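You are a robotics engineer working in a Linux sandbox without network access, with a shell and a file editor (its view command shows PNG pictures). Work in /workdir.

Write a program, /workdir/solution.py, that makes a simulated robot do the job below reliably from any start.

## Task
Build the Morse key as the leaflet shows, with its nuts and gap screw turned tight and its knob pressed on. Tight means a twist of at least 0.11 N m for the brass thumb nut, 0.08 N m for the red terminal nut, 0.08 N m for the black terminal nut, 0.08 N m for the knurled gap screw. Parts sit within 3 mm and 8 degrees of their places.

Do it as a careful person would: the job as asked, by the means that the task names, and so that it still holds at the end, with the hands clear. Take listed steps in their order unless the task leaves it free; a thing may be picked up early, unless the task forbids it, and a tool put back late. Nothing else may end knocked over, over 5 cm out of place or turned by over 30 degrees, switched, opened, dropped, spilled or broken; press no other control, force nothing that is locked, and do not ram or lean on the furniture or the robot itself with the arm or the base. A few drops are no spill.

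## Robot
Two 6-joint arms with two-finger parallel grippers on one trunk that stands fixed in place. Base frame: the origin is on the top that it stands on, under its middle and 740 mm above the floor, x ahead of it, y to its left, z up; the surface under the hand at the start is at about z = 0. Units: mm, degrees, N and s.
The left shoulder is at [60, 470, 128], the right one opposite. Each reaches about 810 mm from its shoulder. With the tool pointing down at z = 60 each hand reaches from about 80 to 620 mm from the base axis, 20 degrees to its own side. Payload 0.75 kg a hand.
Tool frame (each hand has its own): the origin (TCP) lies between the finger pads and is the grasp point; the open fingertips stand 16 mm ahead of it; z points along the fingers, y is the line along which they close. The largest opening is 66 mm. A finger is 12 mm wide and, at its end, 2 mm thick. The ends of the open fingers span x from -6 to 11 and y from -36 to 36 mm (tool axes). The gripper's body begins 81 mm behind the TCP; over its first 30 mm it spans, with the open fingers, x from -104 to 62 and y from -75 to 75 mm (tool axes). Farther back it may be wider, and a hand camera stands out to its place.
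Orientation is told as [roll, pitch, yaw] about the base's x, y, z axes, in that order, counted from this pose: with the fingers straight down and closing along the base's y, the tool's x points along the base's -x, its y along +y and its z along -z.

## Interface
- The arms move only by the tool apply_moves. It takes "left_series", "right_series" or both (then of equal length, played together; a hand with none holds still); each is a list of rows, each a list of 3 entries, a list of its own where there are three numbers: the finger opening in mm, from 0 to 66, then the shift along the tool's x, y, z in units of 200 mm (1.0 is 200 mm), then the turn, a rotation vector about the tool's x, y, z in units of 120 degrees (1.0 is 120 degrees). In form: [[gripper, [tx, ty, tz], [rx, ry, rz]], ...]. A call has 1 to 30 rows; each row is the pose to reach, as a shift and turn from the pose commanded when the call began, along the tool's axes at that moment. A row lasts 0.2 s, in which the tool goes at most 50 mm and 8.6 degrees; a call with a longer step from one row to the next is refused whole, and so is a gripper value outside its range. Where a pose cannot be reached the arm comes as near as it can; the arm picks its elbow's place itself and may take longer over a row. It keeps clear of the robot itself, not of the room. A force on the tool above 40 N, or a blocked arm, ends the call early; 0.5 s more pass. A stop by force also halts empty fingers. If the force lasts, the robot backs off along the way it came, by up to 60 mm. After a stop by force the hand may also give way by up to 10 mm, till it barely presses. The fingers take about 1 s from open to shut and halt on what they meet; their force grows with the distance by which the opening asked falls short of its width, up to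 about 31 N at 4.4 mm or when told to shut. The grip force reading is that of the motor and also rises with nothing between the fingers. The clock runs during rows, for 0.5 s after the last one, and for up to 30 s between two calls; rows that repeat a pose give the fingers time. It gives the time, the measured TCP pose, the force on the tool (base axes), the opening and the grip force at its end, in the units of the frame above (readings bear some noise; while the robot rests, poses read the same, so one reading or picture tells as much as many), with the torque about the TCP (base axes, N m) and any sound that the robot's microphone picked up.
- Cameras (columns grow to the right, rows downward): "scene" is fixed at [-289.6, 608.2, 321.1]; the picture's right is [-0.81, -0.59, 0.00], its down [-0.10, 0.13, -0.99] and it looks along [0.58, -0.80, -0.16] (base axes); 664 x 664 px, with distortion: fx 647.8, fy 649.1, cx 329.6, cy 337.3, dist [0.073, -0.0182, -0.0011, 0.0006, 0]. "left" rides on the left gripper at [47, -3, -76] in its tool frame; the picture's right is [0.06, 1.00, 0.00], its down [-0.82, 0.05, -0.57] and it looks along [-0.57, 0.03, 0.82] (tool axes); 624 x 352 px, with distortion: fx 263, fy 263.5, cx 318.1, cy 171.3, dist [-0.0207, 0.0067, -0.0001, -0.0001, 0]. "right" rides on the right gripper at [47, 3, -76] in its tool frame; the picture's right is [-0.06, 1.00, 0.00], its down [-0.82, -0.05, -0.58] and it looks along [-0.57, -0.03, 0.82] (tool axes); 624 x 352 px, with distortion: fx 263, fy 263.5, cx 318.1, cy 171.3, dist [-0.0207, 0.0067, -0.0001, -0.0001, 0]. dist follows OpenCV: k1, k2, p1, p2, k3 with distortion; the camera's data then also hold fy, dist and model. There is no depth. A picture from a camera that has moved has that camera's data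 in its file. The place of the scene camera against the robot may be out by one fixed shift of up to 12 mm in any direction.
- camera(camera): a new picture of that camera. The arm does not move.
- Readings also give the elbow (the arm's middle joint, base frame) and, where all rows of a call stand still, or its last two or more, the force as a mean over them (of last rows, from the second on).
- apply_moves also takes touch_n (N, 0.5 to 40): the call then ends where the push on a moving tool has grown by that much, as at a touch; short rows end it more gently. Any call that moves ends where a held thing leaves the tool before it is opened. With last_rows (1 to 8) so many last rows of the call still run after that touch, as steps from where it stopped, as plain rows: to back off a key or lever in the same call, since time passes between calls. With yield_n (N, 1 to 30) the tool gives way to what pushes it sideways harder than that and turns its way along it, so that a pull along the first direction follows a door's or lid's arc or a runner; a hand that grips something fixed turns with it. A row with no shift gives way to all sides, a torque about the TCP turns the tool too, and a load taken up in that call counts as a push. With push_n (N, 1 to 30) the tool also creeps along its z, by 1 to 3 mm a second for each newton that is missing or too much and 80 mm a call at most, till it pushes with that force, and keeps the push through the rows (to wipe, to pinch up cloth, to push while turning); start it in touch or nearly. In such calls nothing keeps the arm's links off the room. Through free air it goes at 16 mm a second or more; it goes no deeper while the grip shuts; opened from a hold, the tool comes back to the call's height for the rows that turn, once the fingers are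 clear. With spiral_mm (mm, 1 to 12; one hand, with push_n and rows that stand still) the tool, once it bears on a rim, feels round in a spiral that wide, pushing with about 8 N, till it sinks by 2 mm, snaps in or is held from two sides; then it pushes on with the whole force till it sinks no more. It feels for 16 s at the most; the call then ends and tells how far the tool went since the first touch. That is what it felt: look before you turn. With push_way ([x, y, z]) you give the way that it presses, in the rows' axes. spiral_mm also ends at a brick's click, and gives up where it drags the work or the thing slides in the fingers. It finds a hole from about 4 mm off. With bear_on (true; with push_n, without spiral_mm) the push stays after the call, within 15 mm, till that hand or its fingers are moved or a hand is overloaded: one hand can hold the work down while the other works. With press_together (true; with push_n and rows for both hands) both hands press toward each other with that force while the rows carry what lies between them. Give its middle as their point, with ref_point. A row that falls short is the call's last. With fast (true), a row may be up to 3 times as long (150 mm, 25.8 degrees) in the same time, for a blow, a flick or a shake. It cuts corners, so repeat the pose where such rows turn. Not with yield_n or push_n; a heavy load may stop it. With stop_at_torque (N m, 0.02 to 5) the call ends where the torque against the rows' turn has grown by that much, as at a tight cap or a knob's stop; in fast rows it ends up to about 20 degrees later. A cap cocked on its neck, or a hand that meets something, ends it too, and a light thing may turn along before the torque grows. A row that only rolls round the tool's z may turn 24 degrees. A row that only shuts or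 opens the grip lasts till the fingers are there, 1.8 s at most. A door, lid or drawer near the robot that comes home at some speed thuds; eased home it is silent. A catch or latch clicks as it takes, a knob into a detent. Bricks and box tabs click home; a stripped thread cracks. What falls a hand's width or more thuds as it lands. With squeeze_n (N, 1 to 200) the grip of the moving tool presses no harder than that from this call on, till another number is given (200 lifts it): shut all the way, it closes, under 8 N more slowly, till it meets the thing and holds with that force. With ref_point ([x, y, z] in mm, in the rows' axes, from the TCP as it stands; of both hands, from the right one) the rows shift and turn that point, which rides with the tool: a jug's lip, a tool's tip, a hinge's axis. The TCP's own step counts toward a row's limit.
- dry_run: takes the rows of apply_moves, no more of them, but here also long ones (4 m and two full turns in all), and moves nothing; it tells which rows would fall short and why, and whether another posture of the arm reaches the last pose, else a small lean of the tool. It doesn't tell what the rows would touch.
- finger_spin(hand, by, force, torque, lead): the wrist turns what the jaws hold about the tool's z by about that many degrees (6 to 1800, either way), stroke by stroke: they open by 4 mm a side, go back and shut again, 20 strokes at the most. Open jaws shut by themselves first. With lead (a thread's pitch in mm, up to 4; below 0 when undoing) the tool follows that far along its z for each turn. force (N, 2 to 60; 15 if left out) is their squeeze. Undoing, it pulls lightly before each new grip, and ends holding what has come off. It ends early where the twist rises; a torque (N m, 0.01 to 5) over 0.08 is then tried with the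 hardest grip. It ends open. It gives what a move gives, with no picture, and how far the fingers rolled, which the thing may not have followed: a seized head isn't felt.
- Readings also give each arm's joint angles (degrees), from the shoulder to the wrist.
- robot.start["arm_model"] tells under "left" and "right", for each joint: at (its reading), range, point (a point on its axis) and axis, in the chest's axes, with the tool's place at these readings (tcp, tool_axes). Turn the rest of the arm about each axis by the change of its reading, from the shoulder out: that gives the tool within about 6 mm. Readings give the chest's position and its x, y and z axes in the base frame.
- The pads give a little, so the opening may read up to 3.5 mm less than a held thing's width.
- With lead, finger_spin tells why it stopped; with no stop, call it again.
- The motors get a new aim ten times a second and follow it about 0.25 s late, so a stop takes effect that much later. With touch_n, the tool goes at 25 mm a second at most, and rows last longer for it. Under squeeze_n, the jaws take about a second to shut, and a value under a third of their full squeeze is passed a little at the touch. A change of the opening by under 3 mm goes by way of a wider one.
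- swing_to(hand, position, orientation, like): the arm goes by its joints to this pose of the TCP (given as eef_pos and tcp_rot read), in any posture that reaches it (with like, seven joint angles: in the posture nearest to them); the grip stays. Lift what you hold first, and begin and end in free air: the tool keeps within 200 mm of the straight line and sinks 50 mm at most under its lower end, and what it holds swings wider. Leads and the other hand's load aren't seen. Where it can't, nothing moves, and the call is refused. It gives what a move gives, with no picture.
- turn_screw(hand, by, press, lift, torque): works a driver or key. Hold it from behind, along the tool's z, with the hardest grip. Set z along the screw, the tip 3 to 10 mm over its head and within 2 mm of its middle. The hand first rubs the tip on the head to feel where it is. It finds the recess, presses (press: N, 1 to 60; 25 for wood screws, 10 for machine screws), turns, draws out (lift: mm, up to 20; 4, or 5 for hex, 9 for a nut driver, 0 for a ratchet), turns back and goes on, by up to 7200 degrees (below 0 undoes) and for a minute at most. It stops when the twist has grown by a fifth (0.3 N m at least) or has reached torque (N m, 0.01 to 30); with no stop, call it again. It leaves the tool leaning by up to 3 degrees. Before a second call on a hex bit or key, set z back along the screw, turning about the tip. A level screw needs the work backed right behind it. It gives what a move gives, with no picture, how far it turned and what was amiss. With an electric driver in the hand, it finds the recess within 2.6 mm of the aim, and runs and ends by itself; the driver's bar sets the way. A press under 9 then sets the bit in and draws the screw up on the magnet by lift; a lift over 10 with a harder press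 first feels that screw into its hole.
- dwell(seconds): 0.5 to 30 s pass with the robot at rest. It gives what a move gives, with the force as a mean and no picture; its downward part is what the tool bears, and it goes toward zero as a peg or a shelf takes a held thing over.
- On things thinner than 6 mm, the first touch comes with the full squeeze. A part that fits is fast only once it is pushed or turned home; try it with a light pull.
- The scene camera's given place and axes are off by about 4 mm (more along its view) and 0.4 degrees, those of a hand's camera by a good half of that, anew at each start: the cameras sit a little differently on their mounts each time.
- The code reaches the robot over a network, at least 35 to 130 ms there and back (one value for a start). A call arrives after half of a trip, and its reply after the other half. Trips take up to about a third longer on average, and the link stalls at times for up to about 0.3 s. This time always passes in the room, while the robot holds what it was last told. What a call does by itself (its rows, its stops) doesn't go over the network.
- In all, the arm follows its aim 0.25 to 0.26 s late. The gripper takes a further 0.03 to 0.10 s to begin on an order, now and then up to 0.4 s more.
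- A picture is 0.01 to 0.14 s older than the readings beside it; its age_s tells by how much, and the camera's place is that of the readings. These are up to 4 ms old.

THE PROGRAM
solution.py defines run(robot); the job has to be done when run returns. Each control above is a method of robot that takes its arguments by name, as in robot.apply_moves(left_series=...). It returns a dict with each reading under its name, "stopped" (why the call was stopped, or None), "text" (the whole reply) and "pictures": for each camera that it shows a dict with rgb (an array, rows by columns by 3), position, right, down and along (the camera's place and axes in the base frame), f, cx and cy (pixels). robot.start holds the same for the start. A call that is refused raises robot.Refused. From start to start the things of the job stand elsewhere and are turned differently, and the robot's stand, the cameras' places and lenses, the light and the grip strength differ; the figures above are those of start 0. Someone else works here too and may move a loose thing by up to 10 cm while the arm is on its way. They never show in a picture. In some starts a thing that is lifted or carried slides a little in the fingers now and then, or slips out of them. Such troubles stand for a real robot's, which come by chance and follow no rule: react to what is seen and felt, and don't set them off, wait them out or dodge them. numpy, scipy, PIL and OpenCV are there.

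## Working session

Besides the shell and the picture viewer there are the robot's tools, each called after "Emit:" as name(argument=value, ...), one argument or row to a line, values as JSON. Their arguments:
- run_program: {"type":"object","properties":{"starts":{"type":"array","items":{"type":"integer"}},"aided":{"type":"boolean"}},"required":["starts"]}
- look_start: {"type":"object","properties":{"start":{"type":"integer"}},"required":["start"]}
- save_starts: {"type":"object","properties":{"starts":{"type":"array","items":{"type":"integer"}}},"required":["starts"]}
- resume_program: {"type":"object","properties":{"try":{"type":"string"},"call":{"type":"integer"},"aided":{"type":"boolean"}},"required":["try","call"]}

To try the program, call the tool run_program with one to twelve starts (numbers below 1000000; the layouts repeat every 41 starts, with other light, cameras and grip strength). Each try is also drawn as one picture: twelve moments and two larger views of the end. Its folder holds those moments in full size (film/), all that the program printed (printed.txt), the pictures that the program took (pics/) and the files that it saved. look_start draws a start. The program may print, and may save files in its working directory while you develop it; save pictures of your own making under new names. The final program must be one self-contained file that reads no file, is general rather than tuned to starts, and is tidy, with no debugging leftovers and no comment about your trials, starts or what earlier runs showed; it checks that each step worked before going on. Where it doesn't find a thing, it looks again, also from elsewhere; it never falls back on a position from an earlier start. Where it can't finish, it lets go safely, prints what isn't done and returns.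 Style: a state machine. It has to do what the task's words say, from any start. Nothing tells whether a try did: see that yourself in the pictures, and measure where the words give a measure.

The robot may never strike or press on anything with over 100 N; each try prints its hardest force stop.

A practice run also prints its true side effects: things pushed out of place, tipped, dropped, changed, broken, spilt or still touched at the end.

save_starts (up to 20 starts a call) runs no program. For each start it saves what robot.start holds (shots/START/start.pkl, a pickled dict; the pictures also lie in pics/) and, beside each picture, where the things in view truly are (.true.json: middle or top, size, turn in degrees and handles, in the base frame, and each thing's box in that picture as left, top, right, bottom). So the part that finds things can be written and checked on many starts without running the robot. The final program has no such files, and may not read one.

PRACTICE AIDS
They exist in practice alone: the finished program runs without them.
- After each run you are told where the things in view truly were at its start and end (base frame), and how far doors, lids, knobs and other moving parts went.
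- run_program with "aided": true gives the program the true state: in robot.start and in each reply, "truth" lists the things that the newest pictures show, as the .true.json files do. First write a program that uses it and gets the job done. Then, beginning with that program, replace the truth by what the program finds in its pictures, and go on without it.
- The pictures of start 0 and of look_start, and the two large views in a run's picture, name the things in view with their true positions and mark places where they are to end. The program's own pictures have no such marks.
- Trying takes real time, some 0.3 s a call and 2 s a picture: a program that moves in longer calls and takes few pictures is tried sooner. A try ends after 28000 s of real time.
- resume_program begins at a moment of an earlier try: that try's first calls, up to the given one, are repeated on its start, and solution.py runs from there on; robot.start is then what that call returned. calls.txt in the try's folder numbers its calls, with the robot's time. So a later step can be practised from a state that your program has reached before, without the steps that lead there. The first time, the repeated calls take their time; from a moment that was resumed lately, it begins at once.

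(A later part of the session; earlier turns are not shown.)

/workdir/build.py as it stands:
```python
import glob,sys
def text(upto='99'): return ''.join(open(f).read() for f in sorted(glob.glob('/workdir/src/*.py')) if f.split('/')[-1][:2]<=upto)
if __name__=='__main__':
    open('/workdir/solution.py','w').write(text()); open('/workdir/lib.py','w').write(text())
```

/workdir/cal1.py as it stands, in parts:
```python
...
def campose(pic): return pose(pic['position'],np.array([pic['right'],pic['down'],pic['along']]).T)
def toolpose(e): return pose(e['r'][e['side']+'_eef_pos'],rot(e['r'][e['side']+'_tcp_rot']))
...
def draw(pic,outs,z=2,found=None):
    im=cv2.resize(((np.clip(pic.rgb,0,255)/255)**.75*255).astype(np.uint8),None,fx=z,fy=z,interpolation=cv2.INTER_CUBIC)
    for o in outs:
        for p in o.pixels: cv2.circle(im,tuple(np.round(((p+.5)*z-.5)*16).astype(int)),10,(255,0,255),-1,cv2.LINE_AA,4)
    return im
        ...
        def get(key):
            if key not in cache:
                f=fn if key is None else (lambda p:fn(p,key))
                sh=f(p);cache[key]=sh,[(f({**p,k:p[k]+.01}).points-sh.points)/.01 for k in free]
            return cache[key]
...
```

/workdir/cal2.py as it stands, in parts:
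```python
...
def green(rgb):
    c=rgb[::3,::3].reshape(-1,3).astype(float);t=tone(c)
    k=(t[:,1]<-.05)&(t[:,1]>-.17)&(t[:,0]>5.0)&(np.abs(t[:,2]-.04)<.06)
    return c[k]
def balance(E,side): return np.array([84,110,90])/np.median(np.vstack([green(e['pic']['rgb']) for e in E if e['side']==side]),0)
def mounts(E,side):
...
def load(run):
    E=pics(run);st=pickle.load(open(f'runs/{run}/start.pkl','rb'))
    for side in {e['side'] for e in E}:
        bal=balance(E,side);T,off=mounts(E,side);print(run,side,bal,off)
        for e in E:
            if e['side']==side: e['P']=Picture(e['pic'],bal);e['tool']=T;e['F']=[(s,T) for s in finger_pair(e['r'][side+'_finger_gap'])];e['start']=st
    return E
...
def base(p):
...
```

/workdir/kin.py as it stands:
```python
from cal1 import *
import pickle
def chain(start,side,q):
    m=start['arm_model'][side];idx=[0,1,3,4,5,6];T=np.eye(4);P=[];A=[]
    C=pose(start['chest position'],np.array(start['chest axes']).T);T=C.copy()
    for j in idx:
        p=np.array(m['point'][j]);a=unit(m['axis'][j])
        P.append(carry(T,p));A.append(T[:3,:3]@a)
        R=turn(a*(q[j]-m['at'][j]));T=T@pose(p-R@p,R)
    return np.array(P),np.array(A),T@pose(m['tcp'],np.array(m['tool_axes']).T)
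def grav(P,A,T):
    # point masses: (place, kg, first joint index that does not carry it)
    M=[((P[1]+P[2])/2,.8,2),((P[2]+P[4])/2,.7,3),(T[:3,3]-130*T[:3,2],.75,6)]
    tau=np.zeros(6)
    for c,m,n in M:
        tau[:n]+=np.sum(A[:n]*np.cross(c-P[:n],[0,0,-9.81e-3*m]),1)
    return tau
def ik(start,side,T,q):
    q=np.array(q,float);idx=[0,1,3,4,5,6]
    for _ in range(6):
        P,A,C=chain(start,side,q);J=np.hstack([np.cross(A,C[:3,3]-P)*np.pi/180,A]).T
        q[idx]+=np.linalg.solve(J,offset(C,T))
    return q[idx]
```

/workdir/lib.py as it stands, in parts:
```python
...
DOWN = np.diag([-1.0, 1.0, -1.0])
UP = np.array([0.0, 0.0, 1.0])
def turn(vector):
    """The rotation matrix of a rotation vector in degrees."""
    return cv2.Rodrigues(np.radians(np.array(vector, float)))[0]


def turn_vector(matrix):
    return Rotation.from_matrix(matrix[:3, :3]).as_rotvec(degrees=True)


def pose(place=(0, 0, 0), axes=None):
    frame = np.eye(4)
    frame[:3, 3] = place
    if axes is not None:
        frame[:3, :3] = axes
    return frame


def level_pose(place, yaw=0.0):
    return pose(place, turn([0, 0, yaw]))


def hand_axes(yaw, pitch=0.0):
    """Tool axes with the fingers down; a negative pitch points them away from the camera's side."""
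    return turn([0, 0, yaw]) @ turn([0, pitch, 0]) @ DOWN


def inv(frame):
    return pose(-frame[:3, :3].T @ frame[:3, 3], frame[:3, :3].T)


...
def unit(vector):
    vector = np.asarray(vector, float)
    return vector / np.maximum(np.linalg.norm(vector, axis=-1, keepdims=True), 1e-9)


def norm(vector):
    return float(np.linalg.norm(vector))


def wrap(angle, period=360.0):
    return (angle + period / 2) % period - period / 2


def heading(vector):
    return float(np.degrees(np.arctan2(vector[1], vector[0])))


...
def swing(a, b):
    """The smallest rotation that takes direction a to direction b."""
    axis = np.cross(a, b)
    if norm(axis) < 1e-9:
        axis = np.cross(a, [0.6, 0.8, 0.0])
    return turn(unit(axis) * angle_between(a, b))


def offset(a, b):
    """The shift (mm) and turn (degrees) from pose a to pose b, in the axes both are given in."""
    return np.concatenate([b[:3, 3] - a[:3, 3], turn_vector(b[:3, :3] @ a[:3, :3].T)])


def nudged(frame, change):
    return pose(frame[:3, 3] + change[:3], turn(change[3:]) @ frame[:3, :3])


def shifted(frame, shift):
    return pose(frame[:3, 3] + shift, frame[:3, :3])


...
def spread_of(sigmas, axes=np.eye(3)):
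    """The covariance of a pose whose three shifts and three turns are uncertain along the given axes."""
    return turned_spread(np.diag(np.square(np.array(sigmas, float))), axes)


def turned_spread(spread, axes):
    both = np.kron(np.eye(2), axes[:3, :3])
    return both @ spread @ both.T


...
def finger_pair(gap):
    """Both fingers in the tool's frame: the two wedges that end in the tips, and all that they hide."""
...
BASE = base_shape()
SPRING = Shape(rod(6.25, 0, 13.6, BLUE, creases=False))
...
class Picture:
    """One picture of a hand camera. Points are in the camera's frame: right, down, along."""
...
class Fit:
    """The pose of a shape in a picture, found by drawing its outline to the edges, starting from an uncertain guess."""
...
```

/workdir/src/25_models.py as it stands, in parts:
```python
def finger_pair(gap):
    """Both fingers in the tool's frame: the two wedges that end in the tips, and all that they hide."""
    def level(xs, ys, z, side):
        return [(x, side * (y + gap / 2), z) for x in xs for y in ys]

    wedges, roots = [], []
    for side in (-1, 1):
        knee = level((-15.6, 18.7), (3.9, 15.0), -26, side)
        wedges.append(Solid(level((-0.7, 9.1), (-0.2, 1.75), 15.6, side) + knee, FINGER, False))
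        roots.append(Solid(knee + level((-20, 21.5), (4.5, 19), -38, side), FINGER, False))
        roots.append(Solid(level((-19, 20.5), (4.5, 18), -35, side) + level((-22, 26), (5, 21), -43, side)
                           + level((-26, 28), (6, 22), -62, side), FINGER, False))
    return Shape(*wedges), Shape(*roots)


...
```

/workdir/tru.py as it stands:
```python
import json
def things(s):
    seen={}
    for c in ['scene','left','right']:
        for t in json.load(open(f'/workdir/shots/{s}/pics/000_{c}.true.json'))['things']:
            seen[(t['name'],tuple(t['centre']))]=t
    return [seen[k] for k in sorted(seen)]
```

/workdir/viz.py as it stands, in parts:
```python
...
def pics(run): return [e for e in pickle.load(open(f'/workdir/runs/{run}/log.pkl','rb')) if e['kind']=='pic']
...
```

```bash
cd /workdir; cat > src/40_chain.py <<'E'


# ------------------------------------------------------------------ kinematics

class Chain:
    """The nominal kinematics of one arm: waist, shoulder, elbow, forearm roll, wrist pitch, wrist roll."""

    JOINTS = [0, 1, 3, 4, 5, 6]
    FLANGE = turn([0, 90, 0])

    def __init__(self, start, side):
        model = start["arm_model"][side]
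        points, angles = np.array(model["point"])[self.JOINTS], np.array(model["at"])[self.JOINTS]
        self.shoulder = points[1] + start["chest position"]
        self.upper = (turn([0, 0, angles[0]]) @ turn([0, angles[1], 0])).T @ (points[2] - points[1]) * [1, 0, 1]
        self.forearm = norm(points[4] - points[2])
        self.length = norm(model["tcp"] - points[4])
        self.limits = np.array(model["range"])[self.JOINTS]

    def forward(self, angles):
        """The elbow, the wrist, the direction of each joint's axis, and the tool's pose."""
        waist = turn([0, 0, angles[0]])
        elbow = self.shoulder + waist @ turn([0, angles[1], 0]) @ self.upper
        forearm = waist @ turn([0, angles[1] + angles[2] - 90, 0])
        wrist = elbow + self.forearm * forearm[:, 0]
        bent = forearm @ turn([angles[3], 0, 0]) @ turn([0, angles[4], 0])
        tool = pose(wrist + self.length * bent[:, 0], bent @ turn([angles[5], 0, 0]) @ self.FLANGE)
        return elbow, wrist, np.array([UP, waist[:, 1], waist[:, 1], forearm[:, 0], bent[:, 1], bent[:, 0]]), tool

    def tool(self, angles):
        return self.forward(angles)[3]

    def solve(self, tool):
        """The joint angles for a tool pose, with the elbow up; for one too far away, those of the stretched arm."""
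        way = tool[:3, 3] - self.length * tool[:3, 2] - self.shoulder
        upper, span = norm(self.upper), min(norm(way), norm(self.upper) + self.forearm)
        rise = heading([norm(way[:2]), way[2]])
        lift, sink = (np.degrees(np.arccos(np.clip((a * a + span * span - b * b) / (2 * a * span), -1, 1)))
                      for a, b in ((upper, self.forearm), (self.forearm, upper)))
        shoulder = heading(self.upper[::2]) - rise - lift
        bent = (turn([0, 0, heading(way)]) @ turn([0, sink - rise, 0])).T @ tool[:3, :3] @ self.FLANGE.T
        return np.array([heading(way), shoulder, sink - rise + 90 - shoulder, heading([-bent[2, 0], bent[1, 0]]),
                         np.degrees(np.arccos(np.clip(bent[0, 0], -1, 1))), heading([bent[0, 2], bent[0, 1]])])

    def room(self, angles):
        """How many degrees the joints are from their stops and the elbow from being straight."""
        return min((angles - self.limits[:, 0]).min(), (self.limits[:, 1] - angles).min(), angles[2] - 22, angles[4] - 10)

    def slopes(self, angles):
        """The change of the tool's pose for one degree of each joint."""
        elbow, wrist, ways, tool = self.forward(angles)
        levers = tool[:3, 3] - np.array([self.shoulder, self.shoulder, elbow, wrist, wrist, wrist])
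        return np.hstack([np.radians(np.cross(ways, levers)), ways]).T

    def loads(self, angles):
        """Roughly the torque of the arm's own weight on each joint (N m)."""
        elbow, wrist, ways, tool = self.forward(angles)
        pivots = np.array([self.shoulder, self.shoulder, elbow, wrist, wrist, wrist])
        weights = [((self.shoulder + elbow) / 2, 7.8, 2), ((elbow + wrist) / 2, 6.9, 3), (wrist + 70 * tool[:3, 2], 7.4, 5)]
        return sum(np.sum(ways * np.cross(place - pivots, -UP * weight / 1000), axis=1) * (np.arange(6) < bearers)
                   for place, weight, bearers in weights)

    def line(self, start, end, stride, twist=8.0):
        """Joint angles that take the tool along a straight line, in steps of at most stride mm and twist degrees."""
        first, last = self.tool(start), self.tool(end)
        change = offset(first, last)
        count = int(max(norm(change[:3]) / stride, norm(change[3:]) / twist)) + 1
        while True:
            steps, tools = [], [first]
            for share in np.arange(1, count + 1) / count:
                way = unit(first[:3, 2] + share * (last[:3, 2] - first[:3, 2]))
                angles = self.solve(pose(first[:3, 3] + share * change[:3], swing(first[:3, 2], way) @ first[:3, :3]))
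                angles[5] = start[5] + share * (end[5] - start[5])
                steps.append(angles)
                tools.append(self.tool(angles))
            excess = max(norm(offset(a, b)[3:]) for a, b in zip(tools, tools[1:])) / twist
            if excess <= 1 or count > 150:
                return steps
            count = int(count * min(excess, 2)) + 1


class Calibration:
    """A Kalman filter over both arms' true kinematics, their cameras' mounts and the place of the key's base."""

    ZEROS, STAND, SAG, MOUNT, LOCAL = slice(0, 6), slice(6, 9), slice(9, 15), slice(15, 21), slice(21, 27)
    LOCAL_SIGMAS = np.array([0.5, 0.5, 0.5, 0.15, 0.15, 0.15])
    ARM_SIGMAS = np.concatenate([[0.7, 1.0, 1.0, 3.0, 3.0, 3.0], [3.0, 3.0, 3.0], [0.001, 0.2, 0.2, 0.5, 0.5, 0.001],
                                 [1.5, 1.5, 1.5, 0.25, 0.25, 0.25], LOCAL_SIGMAS])
    SLOTS = {"left": np.arange(27), "right": 27 + np.arange(27)}
    KEY = 54 + np.arange(6)

    def __init__(self, chains, mounts):
        self.chains, self.mounts = chains, mounts
        self.state = np.zeros(60)
        self.spread = np.diag(np.concatenate([self.ARM_SIGMAS, self.ARM_SIGMAS, np.ones(6)]) ** 2)
        self.rough_key = None

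    def hand(self, side, angles, state=None):
        """Where the hand truly is at these joint readings."""
        own, chain = (self.state if state is None else state)[self.SLOTS[side]], self.chains[side]
        tool = chain.tool(angles + own[self.ZEROS] + own[self.SAG] * chain.loads(angles))
        return nudged(shifted(tool, own[self.STAND]), own[self.LOCAL])

    def angles(self, side, hand):
        """The joint readings at which the hand truly has this pose."""
        own, chain = self.state[self.SLOTS[side]], self.chains[side]
        angles = chain.solve(shifted(nudged(hand, -own[self.LOCAL]), -own[self.STAND])) - own[self.ZEROS]
        angles[5] = wrap(angles[5])
        return angles - own[self.SAG] * chain.loads(angles - own[self.SAG] * chain.loads(angles))

    def mount(self, side, state=None):
        """The camera's pose in the hand."""
        return nudged(self.mounts[side], (self.state if state is None else state)[self.SLOTS[side]][self.MOUNT])

    def camera(self, side, angles, state=None):
        return self.hand(side, angles, state) @ self.mount(side, state)

    def key(self, state=None):
        return nudged(self.rough_key, (self.state if state is None else state)[self.KEY])

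    def place_key(self, rough):
        self.rough_key = rough
        self.state[self.KEY] = 0
        self.spread[self.KEY, :] = self.spread[:, self.KEY] = 0
        self.spread[self.KEY, self.KEY] = np.square([12, 12, 0.01, 0.02, 0.02, 5])

    def loosen_key(self, shift):
        """The base may have slid by about this much."""
        self.spread[self.KEY, self.KEY] += np.square(shift * np.array([1, 1, 0, 0, 0, 0.6]))

    def fade(self, side, travel):
        """What the model leaves unexplained at one posture is forgotten as the joints travel on."""
        local, kept = self.SLOTS[side][self.LOCAL], np.exp(-travel / 60)
        self.state[local] *= kept
        self.spread[local, :] *= kept
        self.spread[:, local] *= kept
        self.spread[local, local] += (1 - kept ** 2) * self.LOCAL_SIGMAS ** 2

    def slopes(self, side, predict, state):
        at, slopes = predict(state), np.zeros((6, len(state)))
        for slot in np.concatenate([self.SLOTS[side], self.KEY]):
            slopes[:, slot] = offset(at, predict(state + 0.01 * (np.arange(len(state)) == slot))) / 0.01
        return at, slopes

    def expect(self, side, predict):
        """The pose that predict(state) gives, and its covariance."""
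        at, slopes = self.slopes(side, predict, self.state)
        return at, slopes @ self.spread @ slopes.T

    def learn(self, side, predict, fit):
        """Take in that predict(state) was seen as this fit."""
        state = self.state
        for _ in range(2):
            at, slopes = self.slopes(side, predict, state)
            gain = self.spread @ slopes.T @ np.linalg.inv(np.eye(6) + fit.information @ slopes @ self.spread @ slopes.T)
            state = self.state + gain @ (fit.information @ (offset(at, fit.at) + slopes @ (state - self.state)) + fit.pull)
        self.state = state
        self.spread = self.spread - gain @ fit.information @ slopes @ self.spread
        self.spread = (self.spread + self.spread.T) / 2
E
python3 build.py; cat > t.py <<'E'
from lib import *
import pickle,time,viz
from cal2 import balance
from cal1 import toolpose,campose
np.set_printoptions(precision=2,suppress=True,linewidth=160)
for run in ('006_start0','006_start1'):
    st=pickle.load(open(f'runs/{run}/start.pkl','rb'));E=viz.pics(run)
    ch={s:Chain(st,s) for s in('left','right')}
    for s in ch: 
        T=pose(st[s+'_eef_pos'],Rotation.from_euler('xyz',st[s+'_tcp_rot'],degrees=True).as_matrix()@DOWN);q=ch[s].solve(T);print(q,st[s+'_joint angles'],offset(T,ch[s].tool(q)))
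    M={s:inv(toolpose(e))@campose(e['pic']) for s in ch for e in E if e['side']==s}
    C=Calibration(ch,M);C.place_key(level_pose((352,-64,9),-88));last={};bal={s:balance(E,s) for s in ch}
    for i,e in enumerate(E):
        s=e['side'];q=ch[s].solve(toolpose(e));C.fade(s,np.abs(q-last.get(s,q)).sum());last[s]=q;t=time.time()
        P=Picture(e['pic'],bal[s]);w,r=finger_pair(e['r'][s+'_finger_gap'])
        pr=lambda x:inv(C.mount(s,x));at,S=C.expect(s,pr)
        if i<6:
            f=Fit(P,w,at,S,[(r,at)],lambda p:p[:,2]>-22);C.learn(s,pr,f);print(i,s,'fing',round(f.quality,2),offset(at,f.at));continue
        F=[(w,at),(r,at)]
        pr=lambda x:inv(C.camera(s,q,x))@C.key(x);at,S=C.expect(s,pr)
        f=Fit(P,BASE,at,S,F)
        if f.quality>.4: C.learn(s,pr,f)
        print(i,s,round(f.quality,2),int(f.length),offset(at,f.at),np.sqrt(np.diag(S)),round(time.time()-t,2))
    print(C.state[:27],C.state[27:54],C.key()[:3,3],sep='\n')
E
python3 t.py
```

```text
[-55.17 115.04 -55.53  -0.04 121.49 -54.99] [55.2, 35.4, 0.0, 37.4, 0.1, 108.3, 54.9] [-32.56  46.8  -33.57   0.     0.     0.  ]
[ 38.34  -1.62  81.16  -0.04 101.39  38.13] [38.3, -1.7, 0.0, 81.3, 0.0, 101.4, 38.0] [-0. -0.  0. -0.  0. -0.]
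0 right fing 0.75 [-1.71  0.12  1.5  -0.09  0.04 -0.09]
1 right fing 0.73 [-0.01 -0.08  0.22 -0.1   0.05 -0.02]
2 right fing 0.68 [ 0.   -0.04 -0.16 -0.06  0.03 -0.01]
3 right fing 0.65 [ 0.   -0.04 -0.12 -0.05  0.02  0.  ]
4 right fing 0.52 [ 0.   -0.04 -0.14 -0.03  0.01  0.  ]
5 right fing 0.17 [ 0.01  0.02  0.01 -0.02 -0.03  0.  ]
6 right 0.75 800 [-0.48 -7.65 -6.89  1.48 -3.16  3.69] [24.87 23.02 18.9   3.18  4.52  5.15] 0.22
7 right 0.73 720 [1.14 0.36 0.62 0.23 0.02 0.09] [1.5  0.75 0.72 0.37 0.2  0.19] 0.07
8 right 0.73 1338 [-0.33 -0.25  0.6   0.09 -0.07 -0.03] [1.02 1.36 0.95 0.25 0.18 0.19] 0.2
9 right 0.73 1300 [ 0.06 -0.38  0.53  0.14 -0.09 -0.01] [0.75 1.05 0.92 0.21 0.2  0.18] 0.09
10 right 0.72 1451 [ 0.21 -0.38  0.17  0.01 -0.02 -0.07] [0.97 0.88 0.78 0.21 0.24 0.22] 0.1
11 right 0.59 1463 [ 0.18 -0.43 -0.03  0.14  0.04 -0.01] [0.96 0.9  0.9  0.22 0.26 0.25] 0.1
12 right 0.58 1258 [-0.67 -0.38  0.27 -0.01 -0.02  0.03] [0.74 0.66 0.7  0.2  0.19 0.18] 0.08
13 right 0.51 1692 [-0.57 -0.25 -0.03 -0.06  0.03  0.02] [0.61 0.53 0.61 0.19 0.17 0.16] 0.08
14 right 0.59 1752 [-0.44 -0.38 -0.03  0.09  0.03  0.05] [0.6  0.59 0.53 0.18 0.17 0.16] 0.09
15 right 0.6 1214 [-0.71 -0.55 -0.42  0.18 -0.1   0.14] [0.86 0.87 0.67 0.19 0.22 0.22] 0.08
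16 right 0.57 1267 [-1.   -0.44  0.04 -0.1  -0.15 -0.1 ] [0.7  0.62 0.65 0.18 0.18 0.17] 0.07
17 right 0.53 1144 [-0.3  -0.36 -0.62  0.03 -0.03 -0.18] [0.6  0.53 0.57 0.17 0.17 0.15] 0.07
18 right 0.5 1181 [-0.05 -0.29  0.05  0.03  0.05  0.06] [0.64 0.62 0.59 0.17 0.17 0.16] 0.08
19 right 0.74 986 [-0.   -0.13 -0.57  0.02 -0.01 -0.08] [0.63 0.56 0.59 0.16 0.16 0.16] 0.07
20 right 0.74 806 [ 0.13 -0.77 -0.36  0.03 -0.05 -0.05] [0.6  0.53 0.57 0.16 0.16 0.15] 0.07
21 right 0.6 1022 [ 0.2  -0.81 -0.2   0.03 -0.01 -0.03] [0.58 0.54 0.56 0.17 0.16 0.16] 0.07
22 right 0.6 1531 [ 0.15  0.15  0.16 -0.08 -0.03  0.05] [0.48 0.46 0.45 0.15 0.14 0.14] 0.08
23 right 0.7 738 [-0.06 -0.62 -0.19  0.06  0.07 -0.03] [0.67 0.66 0.7  0.16 0.16 0.16] 0.06
24 right 0.0 0 [0. 0. 0. 0. 0. 0.] [0.65 0.65 0.74 0.15 0.14 0.14] 0.02
25 right 0.0 0 [ 0.  0.  0.  0.  0. -0.] [0.71 0.63 0.72 0.17 0.16 0.16] 0.02
26 left 0.02 1439 [28.58 -8.34 15.62  0.93  4.61  0.81] [20.25 24.48 20.71  2.99  3.66  3.13] 0.22
27 left 0.02 1592 [  1.61   4.35 -13.09   0.88  -0.38  -0.24] [17.07 21.62 19.52  3.09  3.61  3.15] 0.26
28 left 0.52 1462 [ 0.49 -4.39 -1.59 -1.44  0.97  4.55] [17.91 24.17 13.16  3.59  2.9   3.34] 0.27
29 left 0.01 1554 [-1.43 -2.18 -0.17  0.14 -0.06 -0.03] [1.95 1.98 1.22 0.36 0.37 0.26] 0.19
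30 left 0.58 1630 [-3.8  -4.1  -3.31  1.19 -0.88 -1.06] [1.99 2.49 1.57 0.44 0.45 0.37] 0.22
31 left 0.0 187 [-0.  0.  0. -0.  0. -0.] [1.44 1.34 1.9  0.27 0.28 0.25] 0.15
32 left 0.1 1101 [-4.51 -3.86 -2.45 -0.03 -0.58  0.06] [1.62 1.73 1.31 0.25 0.29 0.25] 0.07
33 left 0.01 806 [-0.24 -0.99 -0.31  0.08 -0.06  0.  ] [1.25 1.51 1.22 0.24 0.29 0.23] 0.06
[ 1.93  0.28 -0.59 -4.63  0.23 -0.06  1.98 -1.57 -2.03 -0.   -0.03 -0.08  0.08 -0.02 -0.   -0.08  2.35  1.12 -0.43  0.22 -0.06  0.   -0.   -0.   -0.   -0.
  0.  ]
[-0.21 -0.37  0.52 -1.28 -1.59 -2.62 -2.1   1.5   0.   -0.    0.    0.01 -0.02 -0.09 -0.    0.24  1.82 -1.14 -0.02  0.28  0.13  0.03 -0.    0.04 -0.   -0.01
 -0.01]
[354.03 -62.88   9.  ]
[-62.98 121.67 -62.45   0.07 121.76 -62.64] [63.0, 32.8, 0.0, 41.8, 0.0, 106.4, 62.6] [-12.3   24.12 -16.13   0.     0.    -0.  ]
[ 37.1   -5.94  78.05  -0.11 108.59  36.86] [37.1, -5.8, 0.0, 77.9, -0.1, 108.7, 36.8] [ 0.  0.  0.  0. -0. -0.]
0 right fing 0.68 [ 1.47 -1.43 -0.78  0.11  0.11 -0.19]
1 right fing 0.63 [ 0.03 -0.   -0.3  -0.05 -0.02 -0.02]
2 right fing 0.66 [ 0.02 -0.04 -0.14 -0.07 -0.02 -0.01]
3 right fing 0.62 [ 0.02 -0.04 -0.14 -0.06 -0.01 -0.  ]
4 right fing 0.54 [ 0.   -0.04 -0.14 -0.04  0.   -0.  ]
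5 right fing 0.19 [ 0.02  0.02  0.01 -0.03 -0.03 -0.  ]
6 right 0.71 877 [ 0.56 -5.82 -5.97  1.49 -0.4   0.54] [24.77 22.98 18.77  3.18  4.52  5.15] 0.25
7 right 0.72 750 [-0.61 -0.05 -0.04  0.05  0.02  0.01] [1.53 0.69 0.7  0.32 0.2  0.18] 0.08
8 right 0.7 1327 [ 0.46 -0.69 -0.26 -0.06  0.03 -0.11] [0.99 1.31 0.93 0.24 0.18 0.19] 0.21
9 right 0.7 1355 [ 0.05 -0.42  0.42  0.13  0.02  0.04] [0.78 1.04 0.92 0.21 0.2  0.18] 0.1
10 right 0.64 1390 [0.88 0.05 0.06 0.01 0.02 0.06] [0.96 0.87 0.79 0.21 0.24 0.22] 0.1
11 right 0.54 1600 [ 1.37 -0.09 -0.82  0.29  0.24  0.13] [0.97 0.88 0.91 0.22 0.26 0.25] 0.11
12 right 0.54 1276 [-0.32 -0.15 -0.01 -0.    0.05  0.09] [0.74 0.66 0.69 0.2  0.19 0.18] 0.08
13 right 0.45 1621 [-0.73 -0.24  0.07 -0.17  0.05  0.  ] [0.6  0.53 0.6  0.19 0.17 0.16] 0.08
14 right 0.5 1767 [-0.14 -0.41  0.23  0.06  0.04 -0.07] [0.6  0.59 0.53 0.18 0.17 0.17] 0.09
15 right 0.59 1216 [ 0.41 -1.16 -0.16  0.17  0.03  0.15] [0.85 0.88 0.66 0.2  0.22 0.23] 0.08
16 right 0.55 1292 [-0.99  0.18 -0.2  -0.2  -0.17 -0.15] [0.7  0.61 0.65 0.18 0.18 0.17] 0.08
17 right 0.46 1148 [-0.4  -0.06 -0.53 -0.04 -0.06 -0.24] [0.6  0.53 0.57 0.17 0.17 0.16] 0.07
18 right 0.43 1211 [-0.27 -0.24  0.09 -0.01  0.02  0.  ] [0.64 0.62 0.59 0.17 0.17 0.16] 0.08
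19 right 0.72 1014 [-0.12 -0.45 -0.43  0.07 -0.   -0.05] [0.62 0.57 0.59 0.16 0.16 0.16] 0.07
20 right 0.72 794 [-0.17 -0.49 -0.18  0.03 -0.02 -0.11] [0.6  0.53 0.57 0.16 0.16 0.15] 0.07
21 right 0.61 977 [-0.46 -0.72 -0.11  0.04 -0.13 -0.1 ] [0.58 0.54 0.56 0.17 0.16 0.16] 0.08
22 right 0.56 1552 [-0.03 -0.46  0.23  0.   -0.07 -0.06] [0.49 0.48 0.46 0.15 0.14 0.14] 0.09
23 right 0.58 680 [-0.7  -0.6   0.15  0.03  0.   -0.12] [0.68 0.66 0.7  0.16 0.16 0.16] 0.08
24 right 0.0 0 [ 0.  0.  0. -0.  0.  0.] [0.67 0.63 0.73 0.15 0.14 0.14] 0.02
25 right 0.0 0 [ 0.  0.  0.  0. -0. -0.] [0.72 0.61 0.71 0.17 0.16 0.16] 0.02
26 left 0.1 973 [ -0.74 -24.01  -7.29   4.09   1.18  -1.62] [20.99 24.15 20.78  3.01  3.68  3.14] 0.22
27 left 0.04 1663 [-7.72 27.91 -9.77 -2.23 -0.28 -2.72] [17.4  21.31 19.75  3.1   3.63  3.16] 0.24
28 left 0.44 1571 [ 16.82 -14.16  -1.06   2.32   4.07  -0.1 ] [17.19 24.3  12.92  3.57  2.65  3.56] 0.26
29 left 0.01 1512 [ 2.02  0.92 -0.63  0.03  0.2   0.05] [2.12 2.66 1.52 0.38 0.42 0.29] 0.2
30 left 0.58 1638 [-5.17  3.89 -0.02 -0.3  -1.43 -0.81] [2.09 2.24 1.57 0.43 0.48 0.37] 0.25
31 left 0.62 201 [ 0.34  0.66  1.27  0.09 -0.25  0.6 ] [1.5  1.28 1.99 0.27 0.29 0.24] 0.17
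32 left 0.48 1055 [-1.64  2.51 -2.6  -0.34 -0.48  0.15] [1.29 1.68 1.23 0.25 0.25 0.22] 0.1
33 left 0.01 1062 [-0.29 -0.04 -0.06  0.02 -0.05  0.  ] [0.9  1.14 0.83 0.21 0.22 0.19] 0.06
[ 0.18 -0.21  0.45 -1.79 -3.84  3.39 -0.43 -2.14  0.1   0.   -0.07 -0.06  0.18 -0.17  0.    2.33  2.02  0.27  0.16  0.72 -0.02 -0.01 -0.01 -0.08  0.01 -0.01
  0.04]
[-0.37 -0.22  0.58 -1.26 -0.82  1.61  0.15  2.08  0.01 -0.    0.02 -0.09  0.04 -0.48 -0.   -1.9  -1.68  0.25 -0.15  0.04  0.18  0.02  0.04  0.05  0.01 -0.01
 -0.01]
[356.43 -63.02   9.  ]
```

```bash
cd /workdir; python3 - <<'E'
s=open('src/40_chain.py').read()
s=s.replace('''        self.upper = (turn([0, 0, angles[0]]) @ turn([0, angles[1], 0])).T @ (points[2] - points[1]) * [1, 0, 1]
''','''        ahead = np.cross(model["axis"][1], UP)
        ahead *= np.sign(ahead @ (points[4] - points[1]))
        self.upper = turn([0, -angles[1], 0]) @ [(points[2] - points[1]) @ ahead, 0, points[2, 2] - points[1, 2]]
''')
open('src/40_chain.py','w').write(s)
E
python3 build.py; cat > t.py <<'E'
from lib import *
import pickle,time,viz
from cal2 import balance
from cal1 import toolpose,campose
np.set_printoptions(precision=2,suppress=True,linewidth=160)
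for run in ('006_start0','006_start1'):
  st=pickle.load(open(f'runs/{run}/start.pkl','rb'));E=viz.pics(run)
  ch={s:Chain(st,s) for s in('left','right')};print(ch['left'].upper,ch['right'].upper)
  M={s:inv(toolpose(e))@campose(e['pic']) for s in ch for e in E if e['side']==s};bal={s:balance(E,s) for s in ch}
  Ps=[Picture(e['pic'],bal[e['side']]) for e in E]
  for sh in ((0,0,0),(-.4,0,0),(-.8,0,0),(-1.2,0,0)):
    C=Calibration(ch,M);C.place_key(level_pose((352,-64,9),-88));last={};I=[];L=[]
    for i,e in enumerate(E):
        s=e['side'];q=ch[s].solve(toolpose(e));C.fade(s,np.abs(q-last.get(s,q)).sum());last[s]=q;t=time.time()
        P=Ps[i];w,r=finger_pair(e['r'][s+'_finger_gap'])
        pr=lambda x:inv(C.mount(s,x))@pose(sh);at,S=C.expect(s,pr)
        if i<4:
            f=Fit(P,w,at,S,[(r,at)],lambda p:p[:,2]>-22);C.learn(s,pr,f)
        if i<6:continue
        F=[(w,at),(r,at)]
        pr=lambda x:inv(C.camera(s,q,x))@C.key(x);at,S=C.expect(s,pr)
        f=Fit(P,BASE,at,S,F)
        if f.quality>.4: C.learn(s,pr,f)
        if s=='right' and i>9 and f.quality>.4:I.append(offset(at,f.at))
        if s=='left':L.append((round(f.quality,2),round(norm(offset(at,f.at)[:3]),1)))
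    print(sh,np.mean(I,0),np.std(I,0),C.state[27:54][15:21])
  print(np.array(L).T)
E
python3 t.py
```

```text
[ 59.57   0.   300.01] [ 59.59   0.   300.05]
(0, 0, 0) [-0.22 -0.39 -0.12  0.01 -0.02 -0.01] [0.36 0.24 0.27 0.07 0.06 0.08] [ 0.3   1.82 -1.19 -0.03  0.26  0.13]
(-0.4, 0, 0) [-0.14 -0.24  0.01  0.01 -0.01 -0.01] [0.22 0.23 0.25 0.08 0.05 0.08] [-0.07  1.83 -1.33 -0.03  0.29  0.13]
(-0.8, 0, 0) [-0.07 -0.09  0.13  0.   -0.01 -0.01] [0.16 0.25 0.26 0.09 0.05 0.08] [-0.43  1.83 -1.47 -0.03  0.32  0.13]
(-1.2, 0, 0) [ 0.01  0.05  0.26 -0.   -0.   -0.01] [0.24 0.28 0.31 0.1  0.05 0.08] [-0.79  1.84 -1.62 -0.03  0.35  0.13]
[[ 0.72  0.73  0.52  0.68  0.59  0.    0.5   0.65]
 [13.2   0.8   1.9   3.4   2.    0.    0.5   0.2 ]]
[ 59.49   0.   300.05] [ 59.59   0.   299.99]
(0, 0, 0) [-0.13 -0.32 -0.1   0.   -0.   -0.03] [0.54 0.31 0.29 0.12 0.09 0.11] [-1.82 -1.67  0.21 -0.15  0.    0.18]
(-0.4, 0, 0) [-0.06 -0.18  0.02 -0.   -0.   -0.03] [0.52 0.34 0.32 0.12 0.09 0.11] [-2.19 -1.67  0.06 -0.15  0.03  0.17]
(-0.8, 0, 0) [ 0.01 -0.03  0.15 -0.01  0.   -0.03] [0.56 0.4  0.38 0.13 0.09 0.11] [-2.55 -1.66 -0.08 -0.15  0.06  0.18]
(-1.2, 0, 0) [ 0.09  0.12  0.28 -0.01  0.01 -0.03] [0.63 0.45 0.46 0.15 0.09 0.11] [-2.91 -1.66 -0.23 -0.15  0.09  0.18]
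[[ 0.76  0.74  0.52  0.71  0.58  0.    0.5   0.66]
 [26.5   0.8   2.    1.6   1.    0.    0.8   0.1 ]]
```

```bash
cd /workdir; python3 - <<'E'
s=open('src/25_models.py').read()
s=s.replace('(-15.6, 18.7)','(-16.4, 17.9)').replace('(-0.7, 9.1)','(-1.5, 8.3)').replace('(-20, 21.5)','(-20.8, 20.7)').replace('(-19, 20.5)','(-19.8, 19.7)').replace('(-22, 26)','(-22.8, 25.2)').replace('(-26, 28)','(-26.8, 27.2)')
open('src/25_models.py','w').write(s)
import tru,numpy as np
small=['contact stud','coil spring','brass thumb nut','knurled gap screw','key knob','red terminal nut','black terminal nut']
for s in range(41):
    T=[t for t in tru.things(s) if t['name'] in small]
    far=[t['name'].split()[0][:3]+t['name'].split()[1][:2]+('' if np.hypot(t['centre'][0]-60,t['centre'][1]-470)<570 else '!!') for t in T if np.hypot(t['centre'][0]-60,t['centre'][1]+470)>570]
    print(s,len(T),' '.join(far),'|',[t['name'][:5] for t in T if t['tilt']>5],end=' ;; ')
E
```

```text
0 8 coisp redte!! | ['brass', 'red t'] ;; 1 8 brath!! | ['conta'] ;; 2 8 brath brath coisp const!! | [] ;; 3 8 brath!! coisp const | ['brass'] ;; 4 8 brath const | [] ;; 5 8 brath coisp const | [] ;; 6 8 brath const | ['black'] ;; 7 8 brath coisp const!! | [] ;; 8 8 brath coisp | [] ;; 9 8 brath brath!! coisp const | [] ;; 10 8 brath const | [] ;; 11 8 brath!! coisp!! knuga | [] ;; 12 8 brath brath coisp!! const | [] ;; 13 8 brath brath coisp const!! | ['conta'] ;; 14 8 brath brath coisp!! const | ['brass'] ;; 15 8 brath | [] ;; 16 8 coisp | [] ;; 17 8 coisp const | [] ;; 18 8 brath brath const | ['key k', 'red t'] ;; 19 8 brath coisp const!! | [] ;; 20 8 brath brath coisp!! | [] ;; 21 8 brath!! coisp const | [] ;; 22 8 brath brath knuga!! | [] ;; 23 8 coisp const | ['brass'] ;; 24 8 brath brath coisp!! const | []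 ;; 25 8 brath brath | [] ;; 26 8 brath brath coisp const | ['key k'] ;; 27 8 brath const | [] ;; 28 8 brath brath coisp knuga | [] ;; 29 8 brath | [] ;; 30 8 coisp knuga!! | [] ;; 31 8 brath brath const | [] ;; 32 8 brath!! coisp const | [] ;; 33 8 brath!! coisp redte!! | [] ;; 34 8 brath brath const | [] ;; 35 8 brath coisp!! const | [] ;; 36 8 brath coisp const | ['black'] ;; 37 8 brath coisp const | ['brass'] ;; 38 7 brath brath!! | ['red t'] ;; 39 8 brath brath!! | [] ;; 40 8 brath brath const | ['black'] ;; 
```

```bash
cd /workdir; cat > src/45_arm.py <<'E'


# ------------------------------------------------------------------ arms

def read_tool(reply, side):
    axes = Rotation.from_euler("xyz", reply[side + "_tcp_rot"], degrees=True).as_matrix() @ DOWN
    return pose(reply[side + "_eef_pos"], axes)


def read_camera(shot):
    axes = Rotation.from_matrix(np.array([shot["right"], shot["down"], shot["along"]]).T).as_matrix()
    return pose(shot["position"], axes)


class Arm:
    """Moves one hand to true poses. Each joint trails its aim by an amount that depends on the way it last went."""

    def __init__(self, robot, side, calibration):
        self.robot, self.side, self.calibration = robot, side, calibration
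        self.chain = calibration.chains[side]
        self.angles = self.chain.solve(read_tool(robot.start, side))
        self.aim = self.angles.copy()
        self.bias = np.array([0.0, 0.5, -0.2, 0.0, 0.2, 0.0])
        self.drag = np.array([0.2, 0.9, 0.5, 0.3, 0.5, 0.3])
        self.opening = 66.0
        self.note(robot.start)

    @property
    def hand(self):
        return self.calibration.hand(self.side, self.angles)

    def note(self, reply):
        angles = self.chain.solve(read_tool(reply, self.side))
        self.calibration.fade(self.side, np.abs(angles - self.angles).sum())
        self.angles, self.reply, self.gap = angles, reply, reply[self.side + "_finger_gap"]
        return reply

    def play(self, aims, rests=0, **options):
        """Send joint aims as rows; gives the reason if the robot stopped early."""
        aims = list(aims) + [aims[-1]] * rests
        for first in range(0, len(aims), 20):
            start = inv(self.chain.tool(self.aim))
            steps = [start @ self.chain.tool(aim) for aim in aims[first:first + 20]]
            rows = [[self.opening, (step[:3, 3] / 200).tolist(), (turn_vector(step) / 120).tolist()] for step in steps]
            reply = self.note(self.robot.apply_moves(**{self.side + "_series": rows}, **options))
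            if reply["stopped"]:
                self.aim = self.angles.copy()
                return reply["stopped"]
            self.aim = aims[first:first + 20][-1].copy()
        return None

    def aim_for(self, goal, start):
        """The aim at which the joints, coming from start, will stop at goal."""
        return goal - self.bias + self.drag * np.clip((goal - start) / 0.1, -1, 1)

    def move(self, *hands, stride=45.0, rests=0, **options):
        """Go through true poses along straight lines."""
        aims, last = [self.aim], self.angles
        for hand in hands:
            goal = self.calibration.angles(self.side, hand)
            aims += self.chain.line(aims[-1], self.aim_for(goal, last), stride)
            last = goal
        return self.play(aims[1:], rests, **options)

    def set_gap(self, opening, **options):
        self.opening = float(opening)
        return self.play([self.aim], **options)
E
cat > devrun.py <<'E'
"dev helpers: recording robot, checkpoints"
import pickle,os,sys,time,numpy as np
np.set_printoptions(precision=2,suppress=True,linewidth=170)
class Rec:
    def __init__(s,robot,n=0): s.r=robot;s.start=robot.start;s.Refused=robot.Refused;s.log=[('start',{},robot.start)];s.n=n;s.truth=robot.start.get('truth')
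    def __getattr__(s,name):
        if name.startswith('__'): raise AttributeError(name)
        f=getattr(s.r,name)
        def call(**k):
            s.n+=1
            r=f(**k);s.log.append((name,k,r))
            if r.get('truth'): s.truth=r['truth']
            return r
        return call
    def save(s): pickle.dump(s.log,open('log.pkl','wb'))
class P(pickle.Pickler):
    def persistent_id(s,o): return 'robot' if isinstance(o,Rec) else None
class U(pickle.Unpickler):
    def persistent_load(s,i): return s.robot
def checkpoint(obj,rec,tag=''):
    P(open(f'ck_{rec.n}.pkl','wb')).dump(obj);print(f'[ck {rec.n} {tag} t={rec.log[-1][2].get("time")}]')
def restore(path,rec):
    u=U(open(path,'rb'));u.robot=rec;return u.load()
E
cat > exp.py <<'E'
from lib import *
from devrun import *
import tru
class X:
    def __init__(s,robot):
        st=robot.start;s.robot=robot
        ch={k:Chain(st,k) for k in('left','right')}
        s.C=Calibration(ch,{k:inv(read_tool(st,k))@read_camera(st['pictures'][k]) for k in ch})
        s.A={k:Arm(robot,k,s.C) for k in ch};s.bal={k:np.ones(3) for k in ch};s.built=[];s.np=0;s.nf={k:0 for k in ch}
        s.C.place_key(level_pose((349,-60,9),-90))
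    def look(s,a,held=None,balance=False,fing=False,base=True):
        r=a.note(s.robot.camera(camera=a.side));shot=r['pictures'][a.side];k=a.side;C=s.C
        if balance:
            from cal2 import green
            s.bal[k]=np.array([84,110,90])/np.median(green(shot['rgb']),0)
        P=Picture(shot,s.bal[k]);w,ro=finger_pair(a.gap);pr=lambda x:inv(C.mount(k,x));at,S=C.expect(k,pr);outs=[]
        if fing:
            f=Fit(P,w,at,S,[(ro,at)],lambda p:p[:,2]>-22);print(' fingers',round(f.quality,2),offset(at,f.at))
            if f.quality>.45: C.learn(k,pr,f);at=pr(C.state)
        F=[(w,at),(ro,at)];q=a.angles;H=[(held[0],at@held[1])] if held else []
        pr=lambda x:inv(C.camera(k,q,x))@C.key(x);b,S=C.expect(k,pr)
        if base:
            f=Fit(P,BASE,b,S,F+H+[(sh,b@p) for sh,p in s.built])
            if f.length:
                print(' base',round(f.quality,2),int(f.length),offset(b,f.at))
                if f.quality>.4: C.learn(k,pr,f);outs.append(f.outline)
        s.P,s.F,s.cam,s.outs=P,F,C.camera(k,q),outs;s.K=[(BASE,pr(C.state))]+[(sh,pr(C.state)@p) for sh,p in s.built]
    def see(s,shape,W,sig,axes=np.eye(3)):
        ic=inv(s.cam);f=Fit(s.P,shape,ic@W,turned_spread(spread_of(sig,axes),ic),s.F+s.K)
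        if f.length: s.outs.append(f.outline)
        print(' see q',round(f.quality,2),int(f.length),'moved',offset(W,s.cam@f.at),'sd',np.sqrt(np.diag(turned_spread(f.spread,s.cam)))[:5]);return s.cam@f.at
    def show(s,tag=''):
        from cal1 import draw
        cv2.imwrite(f'v{s.robot.n:03d}{tag}.png',draw(s.P,s.outs)[...,::-1])
    def go(s,a,*H,**k):
        st=a.move(*H,**k);print('go',H[-1][:3,3],'err',offset(H[-1],a.hand),'lag',a.angles-a.aim,st or '');return st
    def calib(s,side):
        a=s.A[side];y0=0 if side=='left' else 0
        s.go(a,shifted(a.hand,[0,0,0]),pose((330,-60 if side=='right' else 10,190),hand_axes(0)),rests=1);s.look(a,balance=True,fing=True);s.show()
        a.set_gap(30);sg=1 if side=='right' else -1
        s.go(a,pose((349,-60 if sg>0 else 30,160),hand_axes(80*sg)),rests=1);s.look(a,fing=True);s.show()
        s.go(a,pose((350,-80 if sg>0 else 30,140),hand_axes(-60*sg)),rests=1);s.look(a,fing=True);s.show()
        print(s.C.state[s.C.SLOTS[side]])
def thing(start,name,k=0):
    t=[t for t in tru.things(start) if name in t['name']][k];return level_pose((t['centre'][0],t['centre'][1],t['foot_top_z'][0]),t['yaw'])
def main(robot,script,resume=None):
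    rec=Rec(robot,resume[1] if resume else 0)
    try:
        x=restore(f'/workdir/runs/{resume[0]}/ck_{resume[1]}.pkl',rec) if resume else X(rec)
        script(x,rec)
    finally: rec.save()
E
cat > solution.py <<'E'
import sys;sys.path.insert(0,'/workdir')
from exp import *
def script(x,rec):
    a=x.A['right'];x.calib('right');checkpoint(x,rec)
    W=thing(15,'spring');G=lambda h:pose(W[:3,3]+[0,0,h+15.6],hand_axes(0))
    x.go(a,shifted(G(140),[0,0,0]),G(40),rests=1);x.look(a);W=x.see(SPRING,W,[4,4,1,.1,.1,.1]);x.show()
    x.go(a,G(18),stride=12,rests=1);x.look(a);W=x.see(SPRING,W,[2,2,1,.1,.1,.1]);x.show()
    x.go(a,G(4),stride=6,rests=1);x.go(a,G(4),stride=6,rests=1);x.look(a);W=x.see(SPRING,W,[1,1,1,.1,.1,.1]);x.show()
    checkpoint(x,rec)
    a.set_gap(0,squeeze_n=12);print(a.reply['text']);x.look(a);W=x.see(SPRING,W,[1,1,1,3,3,.1]);x.show();H=inv(a.hand)@W;print(H)
    x.go(a,G(30),G(110));K=x.C.key();S=K@pose((24,0,22))
    T=lambda h:pose(S[:3,3]+[0,0,h]+hand_axes(0)@-H[:3,3],hand_axes(0))
    x.go(a,T(100),T(25),rests=1);x.look(a,(SPRING,H));H=inv(a.hand)@x.see(SPRING,a.hand@H,[1,1,1,3,3,.1]);x.show();print(H[:3,3])
    S=x.C.key()@pose((24,0,22))
    for i in range(3): x.go(a,T(13),stride=6,rests=1)
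    x.look(a,(SPRING,H));H=inv(a.hand)@x.see(SPRING,a.hand@H,[1,1,1,3,3,.1]);x.show();print(H[:3,3],(inv(x.C.key())@a.hand@H)[:3,3])
    checkpoint(x,rec)
    x.go(a,T(-4),stride=2,touch_n=6);print(a.reply['text']);print((inv(x.C.key())@a.hand@H)[:3,3])
    x.look(a,(SPRING,H));x.see(SPRING,a.hand@H,[1,1,1,3,3,.1]);x.show()
    a.set_gap(25);x.go(a,T(40),rests=1);x.look(a);x.show();checkpoint(x,rec)
def run(robot): main(robot,script)
E
sed -i "s#open('/workdir/solution.py','w').write(text()); open('/workdir/lib.py','w').write(text())#open('/workdir/lib.py','w').write(text())\n    if 'final' in sys.argv: open('/workdir/solution.py','w').write(text())#" build.py; python3 build.py; python3 -c "
import tru
for t in tru.things(15): print(t['name'],t['centre'],end='; ')"
```

```text
bearing bridge [419.0, 126.0, 22.0]; black terminal nut [513.0, -268.0, 18.0]; brass thumb nut [284.0, 246.0, 7.0]; brass thumb nut [428.0, -84.0, 16.0]; coil spring [194.0, -31.0, 7.0]; contact stud [268.0, -8.0, 16.0]; finger disc [444.0, -239.0, 21.0]; green t-shirt [328.0, -518.0, 42.0]; green work board [374.0, -64.0, 14.0]; key base [349.0, -60.0, 43.0]; key knob [255.0, -110.0, 23.0]; key lever [484.0, -64.0, 32.0]; knurled gap screw [170.0, -84.0, 16.0]; morse key leaflet [661.0, -128.0, 133.0]; orange t-shirt [278.0, 398.0, 51.0]; red terminal nut [198.0, -302.0, 9.0]; 
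```

Emit:
run_program(
  starts=[15],
)

```text
start 15: the program crashed; ended at 2 s after 2 calls; force stops 0; side effects: none; picture: runs/009_start15/film.png
truly, at the start (base frame, mm): contact stud middle [268.0, -8.0, 16.0], turned -15.0 degrees; coil spring middle [194.0, -31.0, 7.0], turned -8.0 degrees; key lever middle [484.0, -64.0, 32.0], turned -90.0 degrees; bearing bridge middle [419.0, 126.0, 22.0], turned -90.0 degrees; finger disc middle [444.0, -239.0, 21.0], turned -90.0 degrees; brass thumb nut middle [284.0, 246.0, 7.0], turned 172.0 degrees; brass thumb nut middle [428.0, -84.0, 16.0], turned 88.0 degrees; knurled gap screw middle [170.0, -84.0, 16.0], turned 67.0 degrees; key knob middle [255.0, -110.0, 23.0], turned 163.0 degrees; red terminal nut middle [198.0, -302.0, 9.0], turned -144.0 degrees; black terminal nut middle [513.0, -268.0, 18.0], turned -137.0 degrees; key base middle [349.0, -60.0, 43.0], turned -90.0 degrees; green work board middle [374.0, -64.0, 14.0], turned -90.0 degrees; green t-shirt middle [328.0, -518.0, 42.0]; morse key leaflet middle [661.0, -128.0, 133.0], turned -90.0 degrees; orange t-shirt middle [278.0, 398.0, 51.0]
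truly, at the end (base frame, mm): contact stud middle [268.0, -8.0, 16.0], turned -15.0 degrees; coil spring middle [194.0, -31.0, 7.0], turned -8.0 degrees; key lever middle [484.0, -64.0, 32.0], turned -90.0 degrees; bearing bridge middle [419.0, 126.0, 22.0], turned -90.0 degrees; finger disc middle [444.0, -239.0, 21.0], turned -90.0 degrees; brass thumb nut middle [284.0, 246.0, 7.0], turned 172.0 degrees; brass thumb nut middle [428.0, -84.0, 16.0], turned 88.0 degrees; knurled gap screw middle [170.0, -84.0, 16.0], turned 67.0 degrees; key knob middle [255.0, -110.0, 23.0], turned 163.0 degrees; red terminal nut middle [198.0, -302.0, 9.0], turned -144.0 degrees; black terminal nut middle [513.0, -268.0, 18.0], turned -137.0 degrees; key base middle [349.0, -60.0, 43.0], turned -90.0 degrees; green work board middle [374.0, -64.0, 14.0], turned -90.0 degrees; morse key leaflet middle [661.0, -128.0, 133.0], turned -90.0 degrees; orange t-shirt middle [278.0, 398.0, 51.0]; folded blue t-shirt middle [583.0, 387.0, 29.0], turned -89.0 degrees
go [330. -60. 190.] err [  8.6  -11.2    2.1   -0.01  -0.7   -1.7 ] lag [-1.53 -1.82  2.22 -0.64 -0.18  0.03] 
Traceback (most recent call last):
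  File "solution.py", line 21, in run
    def run(robot): main(robot,script)
                    ~~~~^^^^^^^^^^^^^^
  File "/workdir/exp.py", line 50, in main
    script(x,rec)
    ~~~~~~^^^^^^^
  File "solution.py", line 4, in script
    a=x.A['right'];x.calib('right');checkpoint(x,rec)
                   ~~~~~~~^^^^^^^^^
  File "/workdir/exp.py", line 39, in calib
    s.go(a,shifted(a.hand,[0,0,0]),pose((330,-60 if side=='right' else 10,190),hand_axes(0)),rests=1);s.look(a,balance=True,fing=True);s.show()
                                                                                                      ~~~~~~^^^^^^^^^^^^^^^^^^^^^^^^^^
  File "/workdir/exp.py", line 12, in look
    r=a.note(s.robot.camera(camera=a.side));shot=r['pictures'][a.side];k=a.side;C=s.C
  File "/workdir/lib.py", line 650, in note
    angles = self.chain.solve(read_tool(reply, self.side))
                              ~~~~~~~~~^^^^^^^^^^^^^^^^^^
  File "/workdir/lib.py", line 623, in read_tool
    axes = Rotation.from_euler("xyz", reply[side + "_tcp_rot"], degrees=True).as_matrix() @ DOWN
                                      ~~~~~^^^^^^^^^^^^^^^^^^^
KeyError: 'right_tcp_rot'
```

```bash
cd /workdir; python3 - <<'E'
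import pickle,numpy as np
L=pickle.load(open('runs/009_start15/log.pkl','rb'))
print(L[0][2]['right_eef_pos'],L[0][2]['right_tcp_rot'],L[0][2]['right_joint angles'])
print(np.round([r[1]+r[2] for r in L[1][1]['right_series']],3));print(L[1][2]['text']);print(L[1][2]['right_eef_pos'],L[1][2]['right_tcp_rot'])
r=L[2][2];print(r.keys(),r['text'],{k:v for k,v in r['pictures']['right'].items() if k!='rgb'})
E
```

```text
[334.3, -250.6, 262.8] [-0.5, 0.6, 0.1] [38.6, -0.7, 0.0, 84.3, 0.0, 97.3, 38.5]
[[ 0.004 -0.003 -0.01  -0.003 -0.003  0.   ]
 [ 0.006  0.193  0.065 -0.004 -0.004 -0.009]
 [ 0.008  0.389  0.14  -0.005 -0.005 -0.012]
 [ 0.01   0.585  0.215 -0.006 -0.006 -0.011]
 [ 0.012  0.781  0.29  -0.007 -0.007 -0.006]
 [ 0.013  0.977  0.365 -0.009 -0.007  0.002]
 [ 0.013  0.977  0.365 -0.009 -0.007  0.002]]
time: 1.8
left_eef_pos: [357.0, 56.4, 223.9]
left_tcp_rot: [1.4, 0.9, 1.0]
left_ft_force: [-2.5, 10.3, -5.0]
left_wrist_torque: [-0.45, -0.04, 0.05]
left_finger_gap: 64.5
left_grasp_force: 0.0
left_joint angles: [54.3, 37.7, 0.0, 33.9, 0.0, 110.1, 55.3]
left_elbow: [193.5, 284.6, 328.7]
right_eef_pos: [338.6, -71.2, 192.1]
right_tcp_rot: [0.0, -0.7, -1.7]
right_ft_force: [-7.1, -15.4, -3.2]
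right_wrist_torque: [0.88, -0.01, -0.1]
right_finger_gap: 66.0
right_grasp_force: 0.0
right_joint angles: [55.3, 26.1, 0.0, 59.9, -0.5, 93.6, 56.9]
right_elbow: [163.9, -318.5, 371.5]
right hand out of reach, approached as far as the arm can: row 6 (row 6: the arm would meet the other arm; short by 7.0 mm and 0.0 degrees)
right joints allow a turn about the tool's z of: [110.0, -230.0]
chest position: [0.2, 0.0, 128.1]
chest axes: [[1.0, 0.0, 0.0], [0.0, 1.0, 0.0], [0.0, 0.0, 1.0]]
[338.6, -71.2, 192.1] [0.0, -0.7, -1.7]
dict_keys(['stopped', 'text', 'taken', 'pictures']) taken {'position': array([290. , -67.9, 266.9]), 'right': array([0.0892, 0.996 , 0.0032]), 'down': array([ 0.8082, -0.0742,  0.5843]), 'along': array([ 0.5821, -0.0495, -0.8116]), 'f': 263.0, 'cx': 318.1, 'cy': 171.3, 'fy': 263.5, 'dist': array([-0.0207,  0.0067, -0.0001, -0.0001,  0.    ]), 'model': 'radial', 'age_s': 0.097}
```

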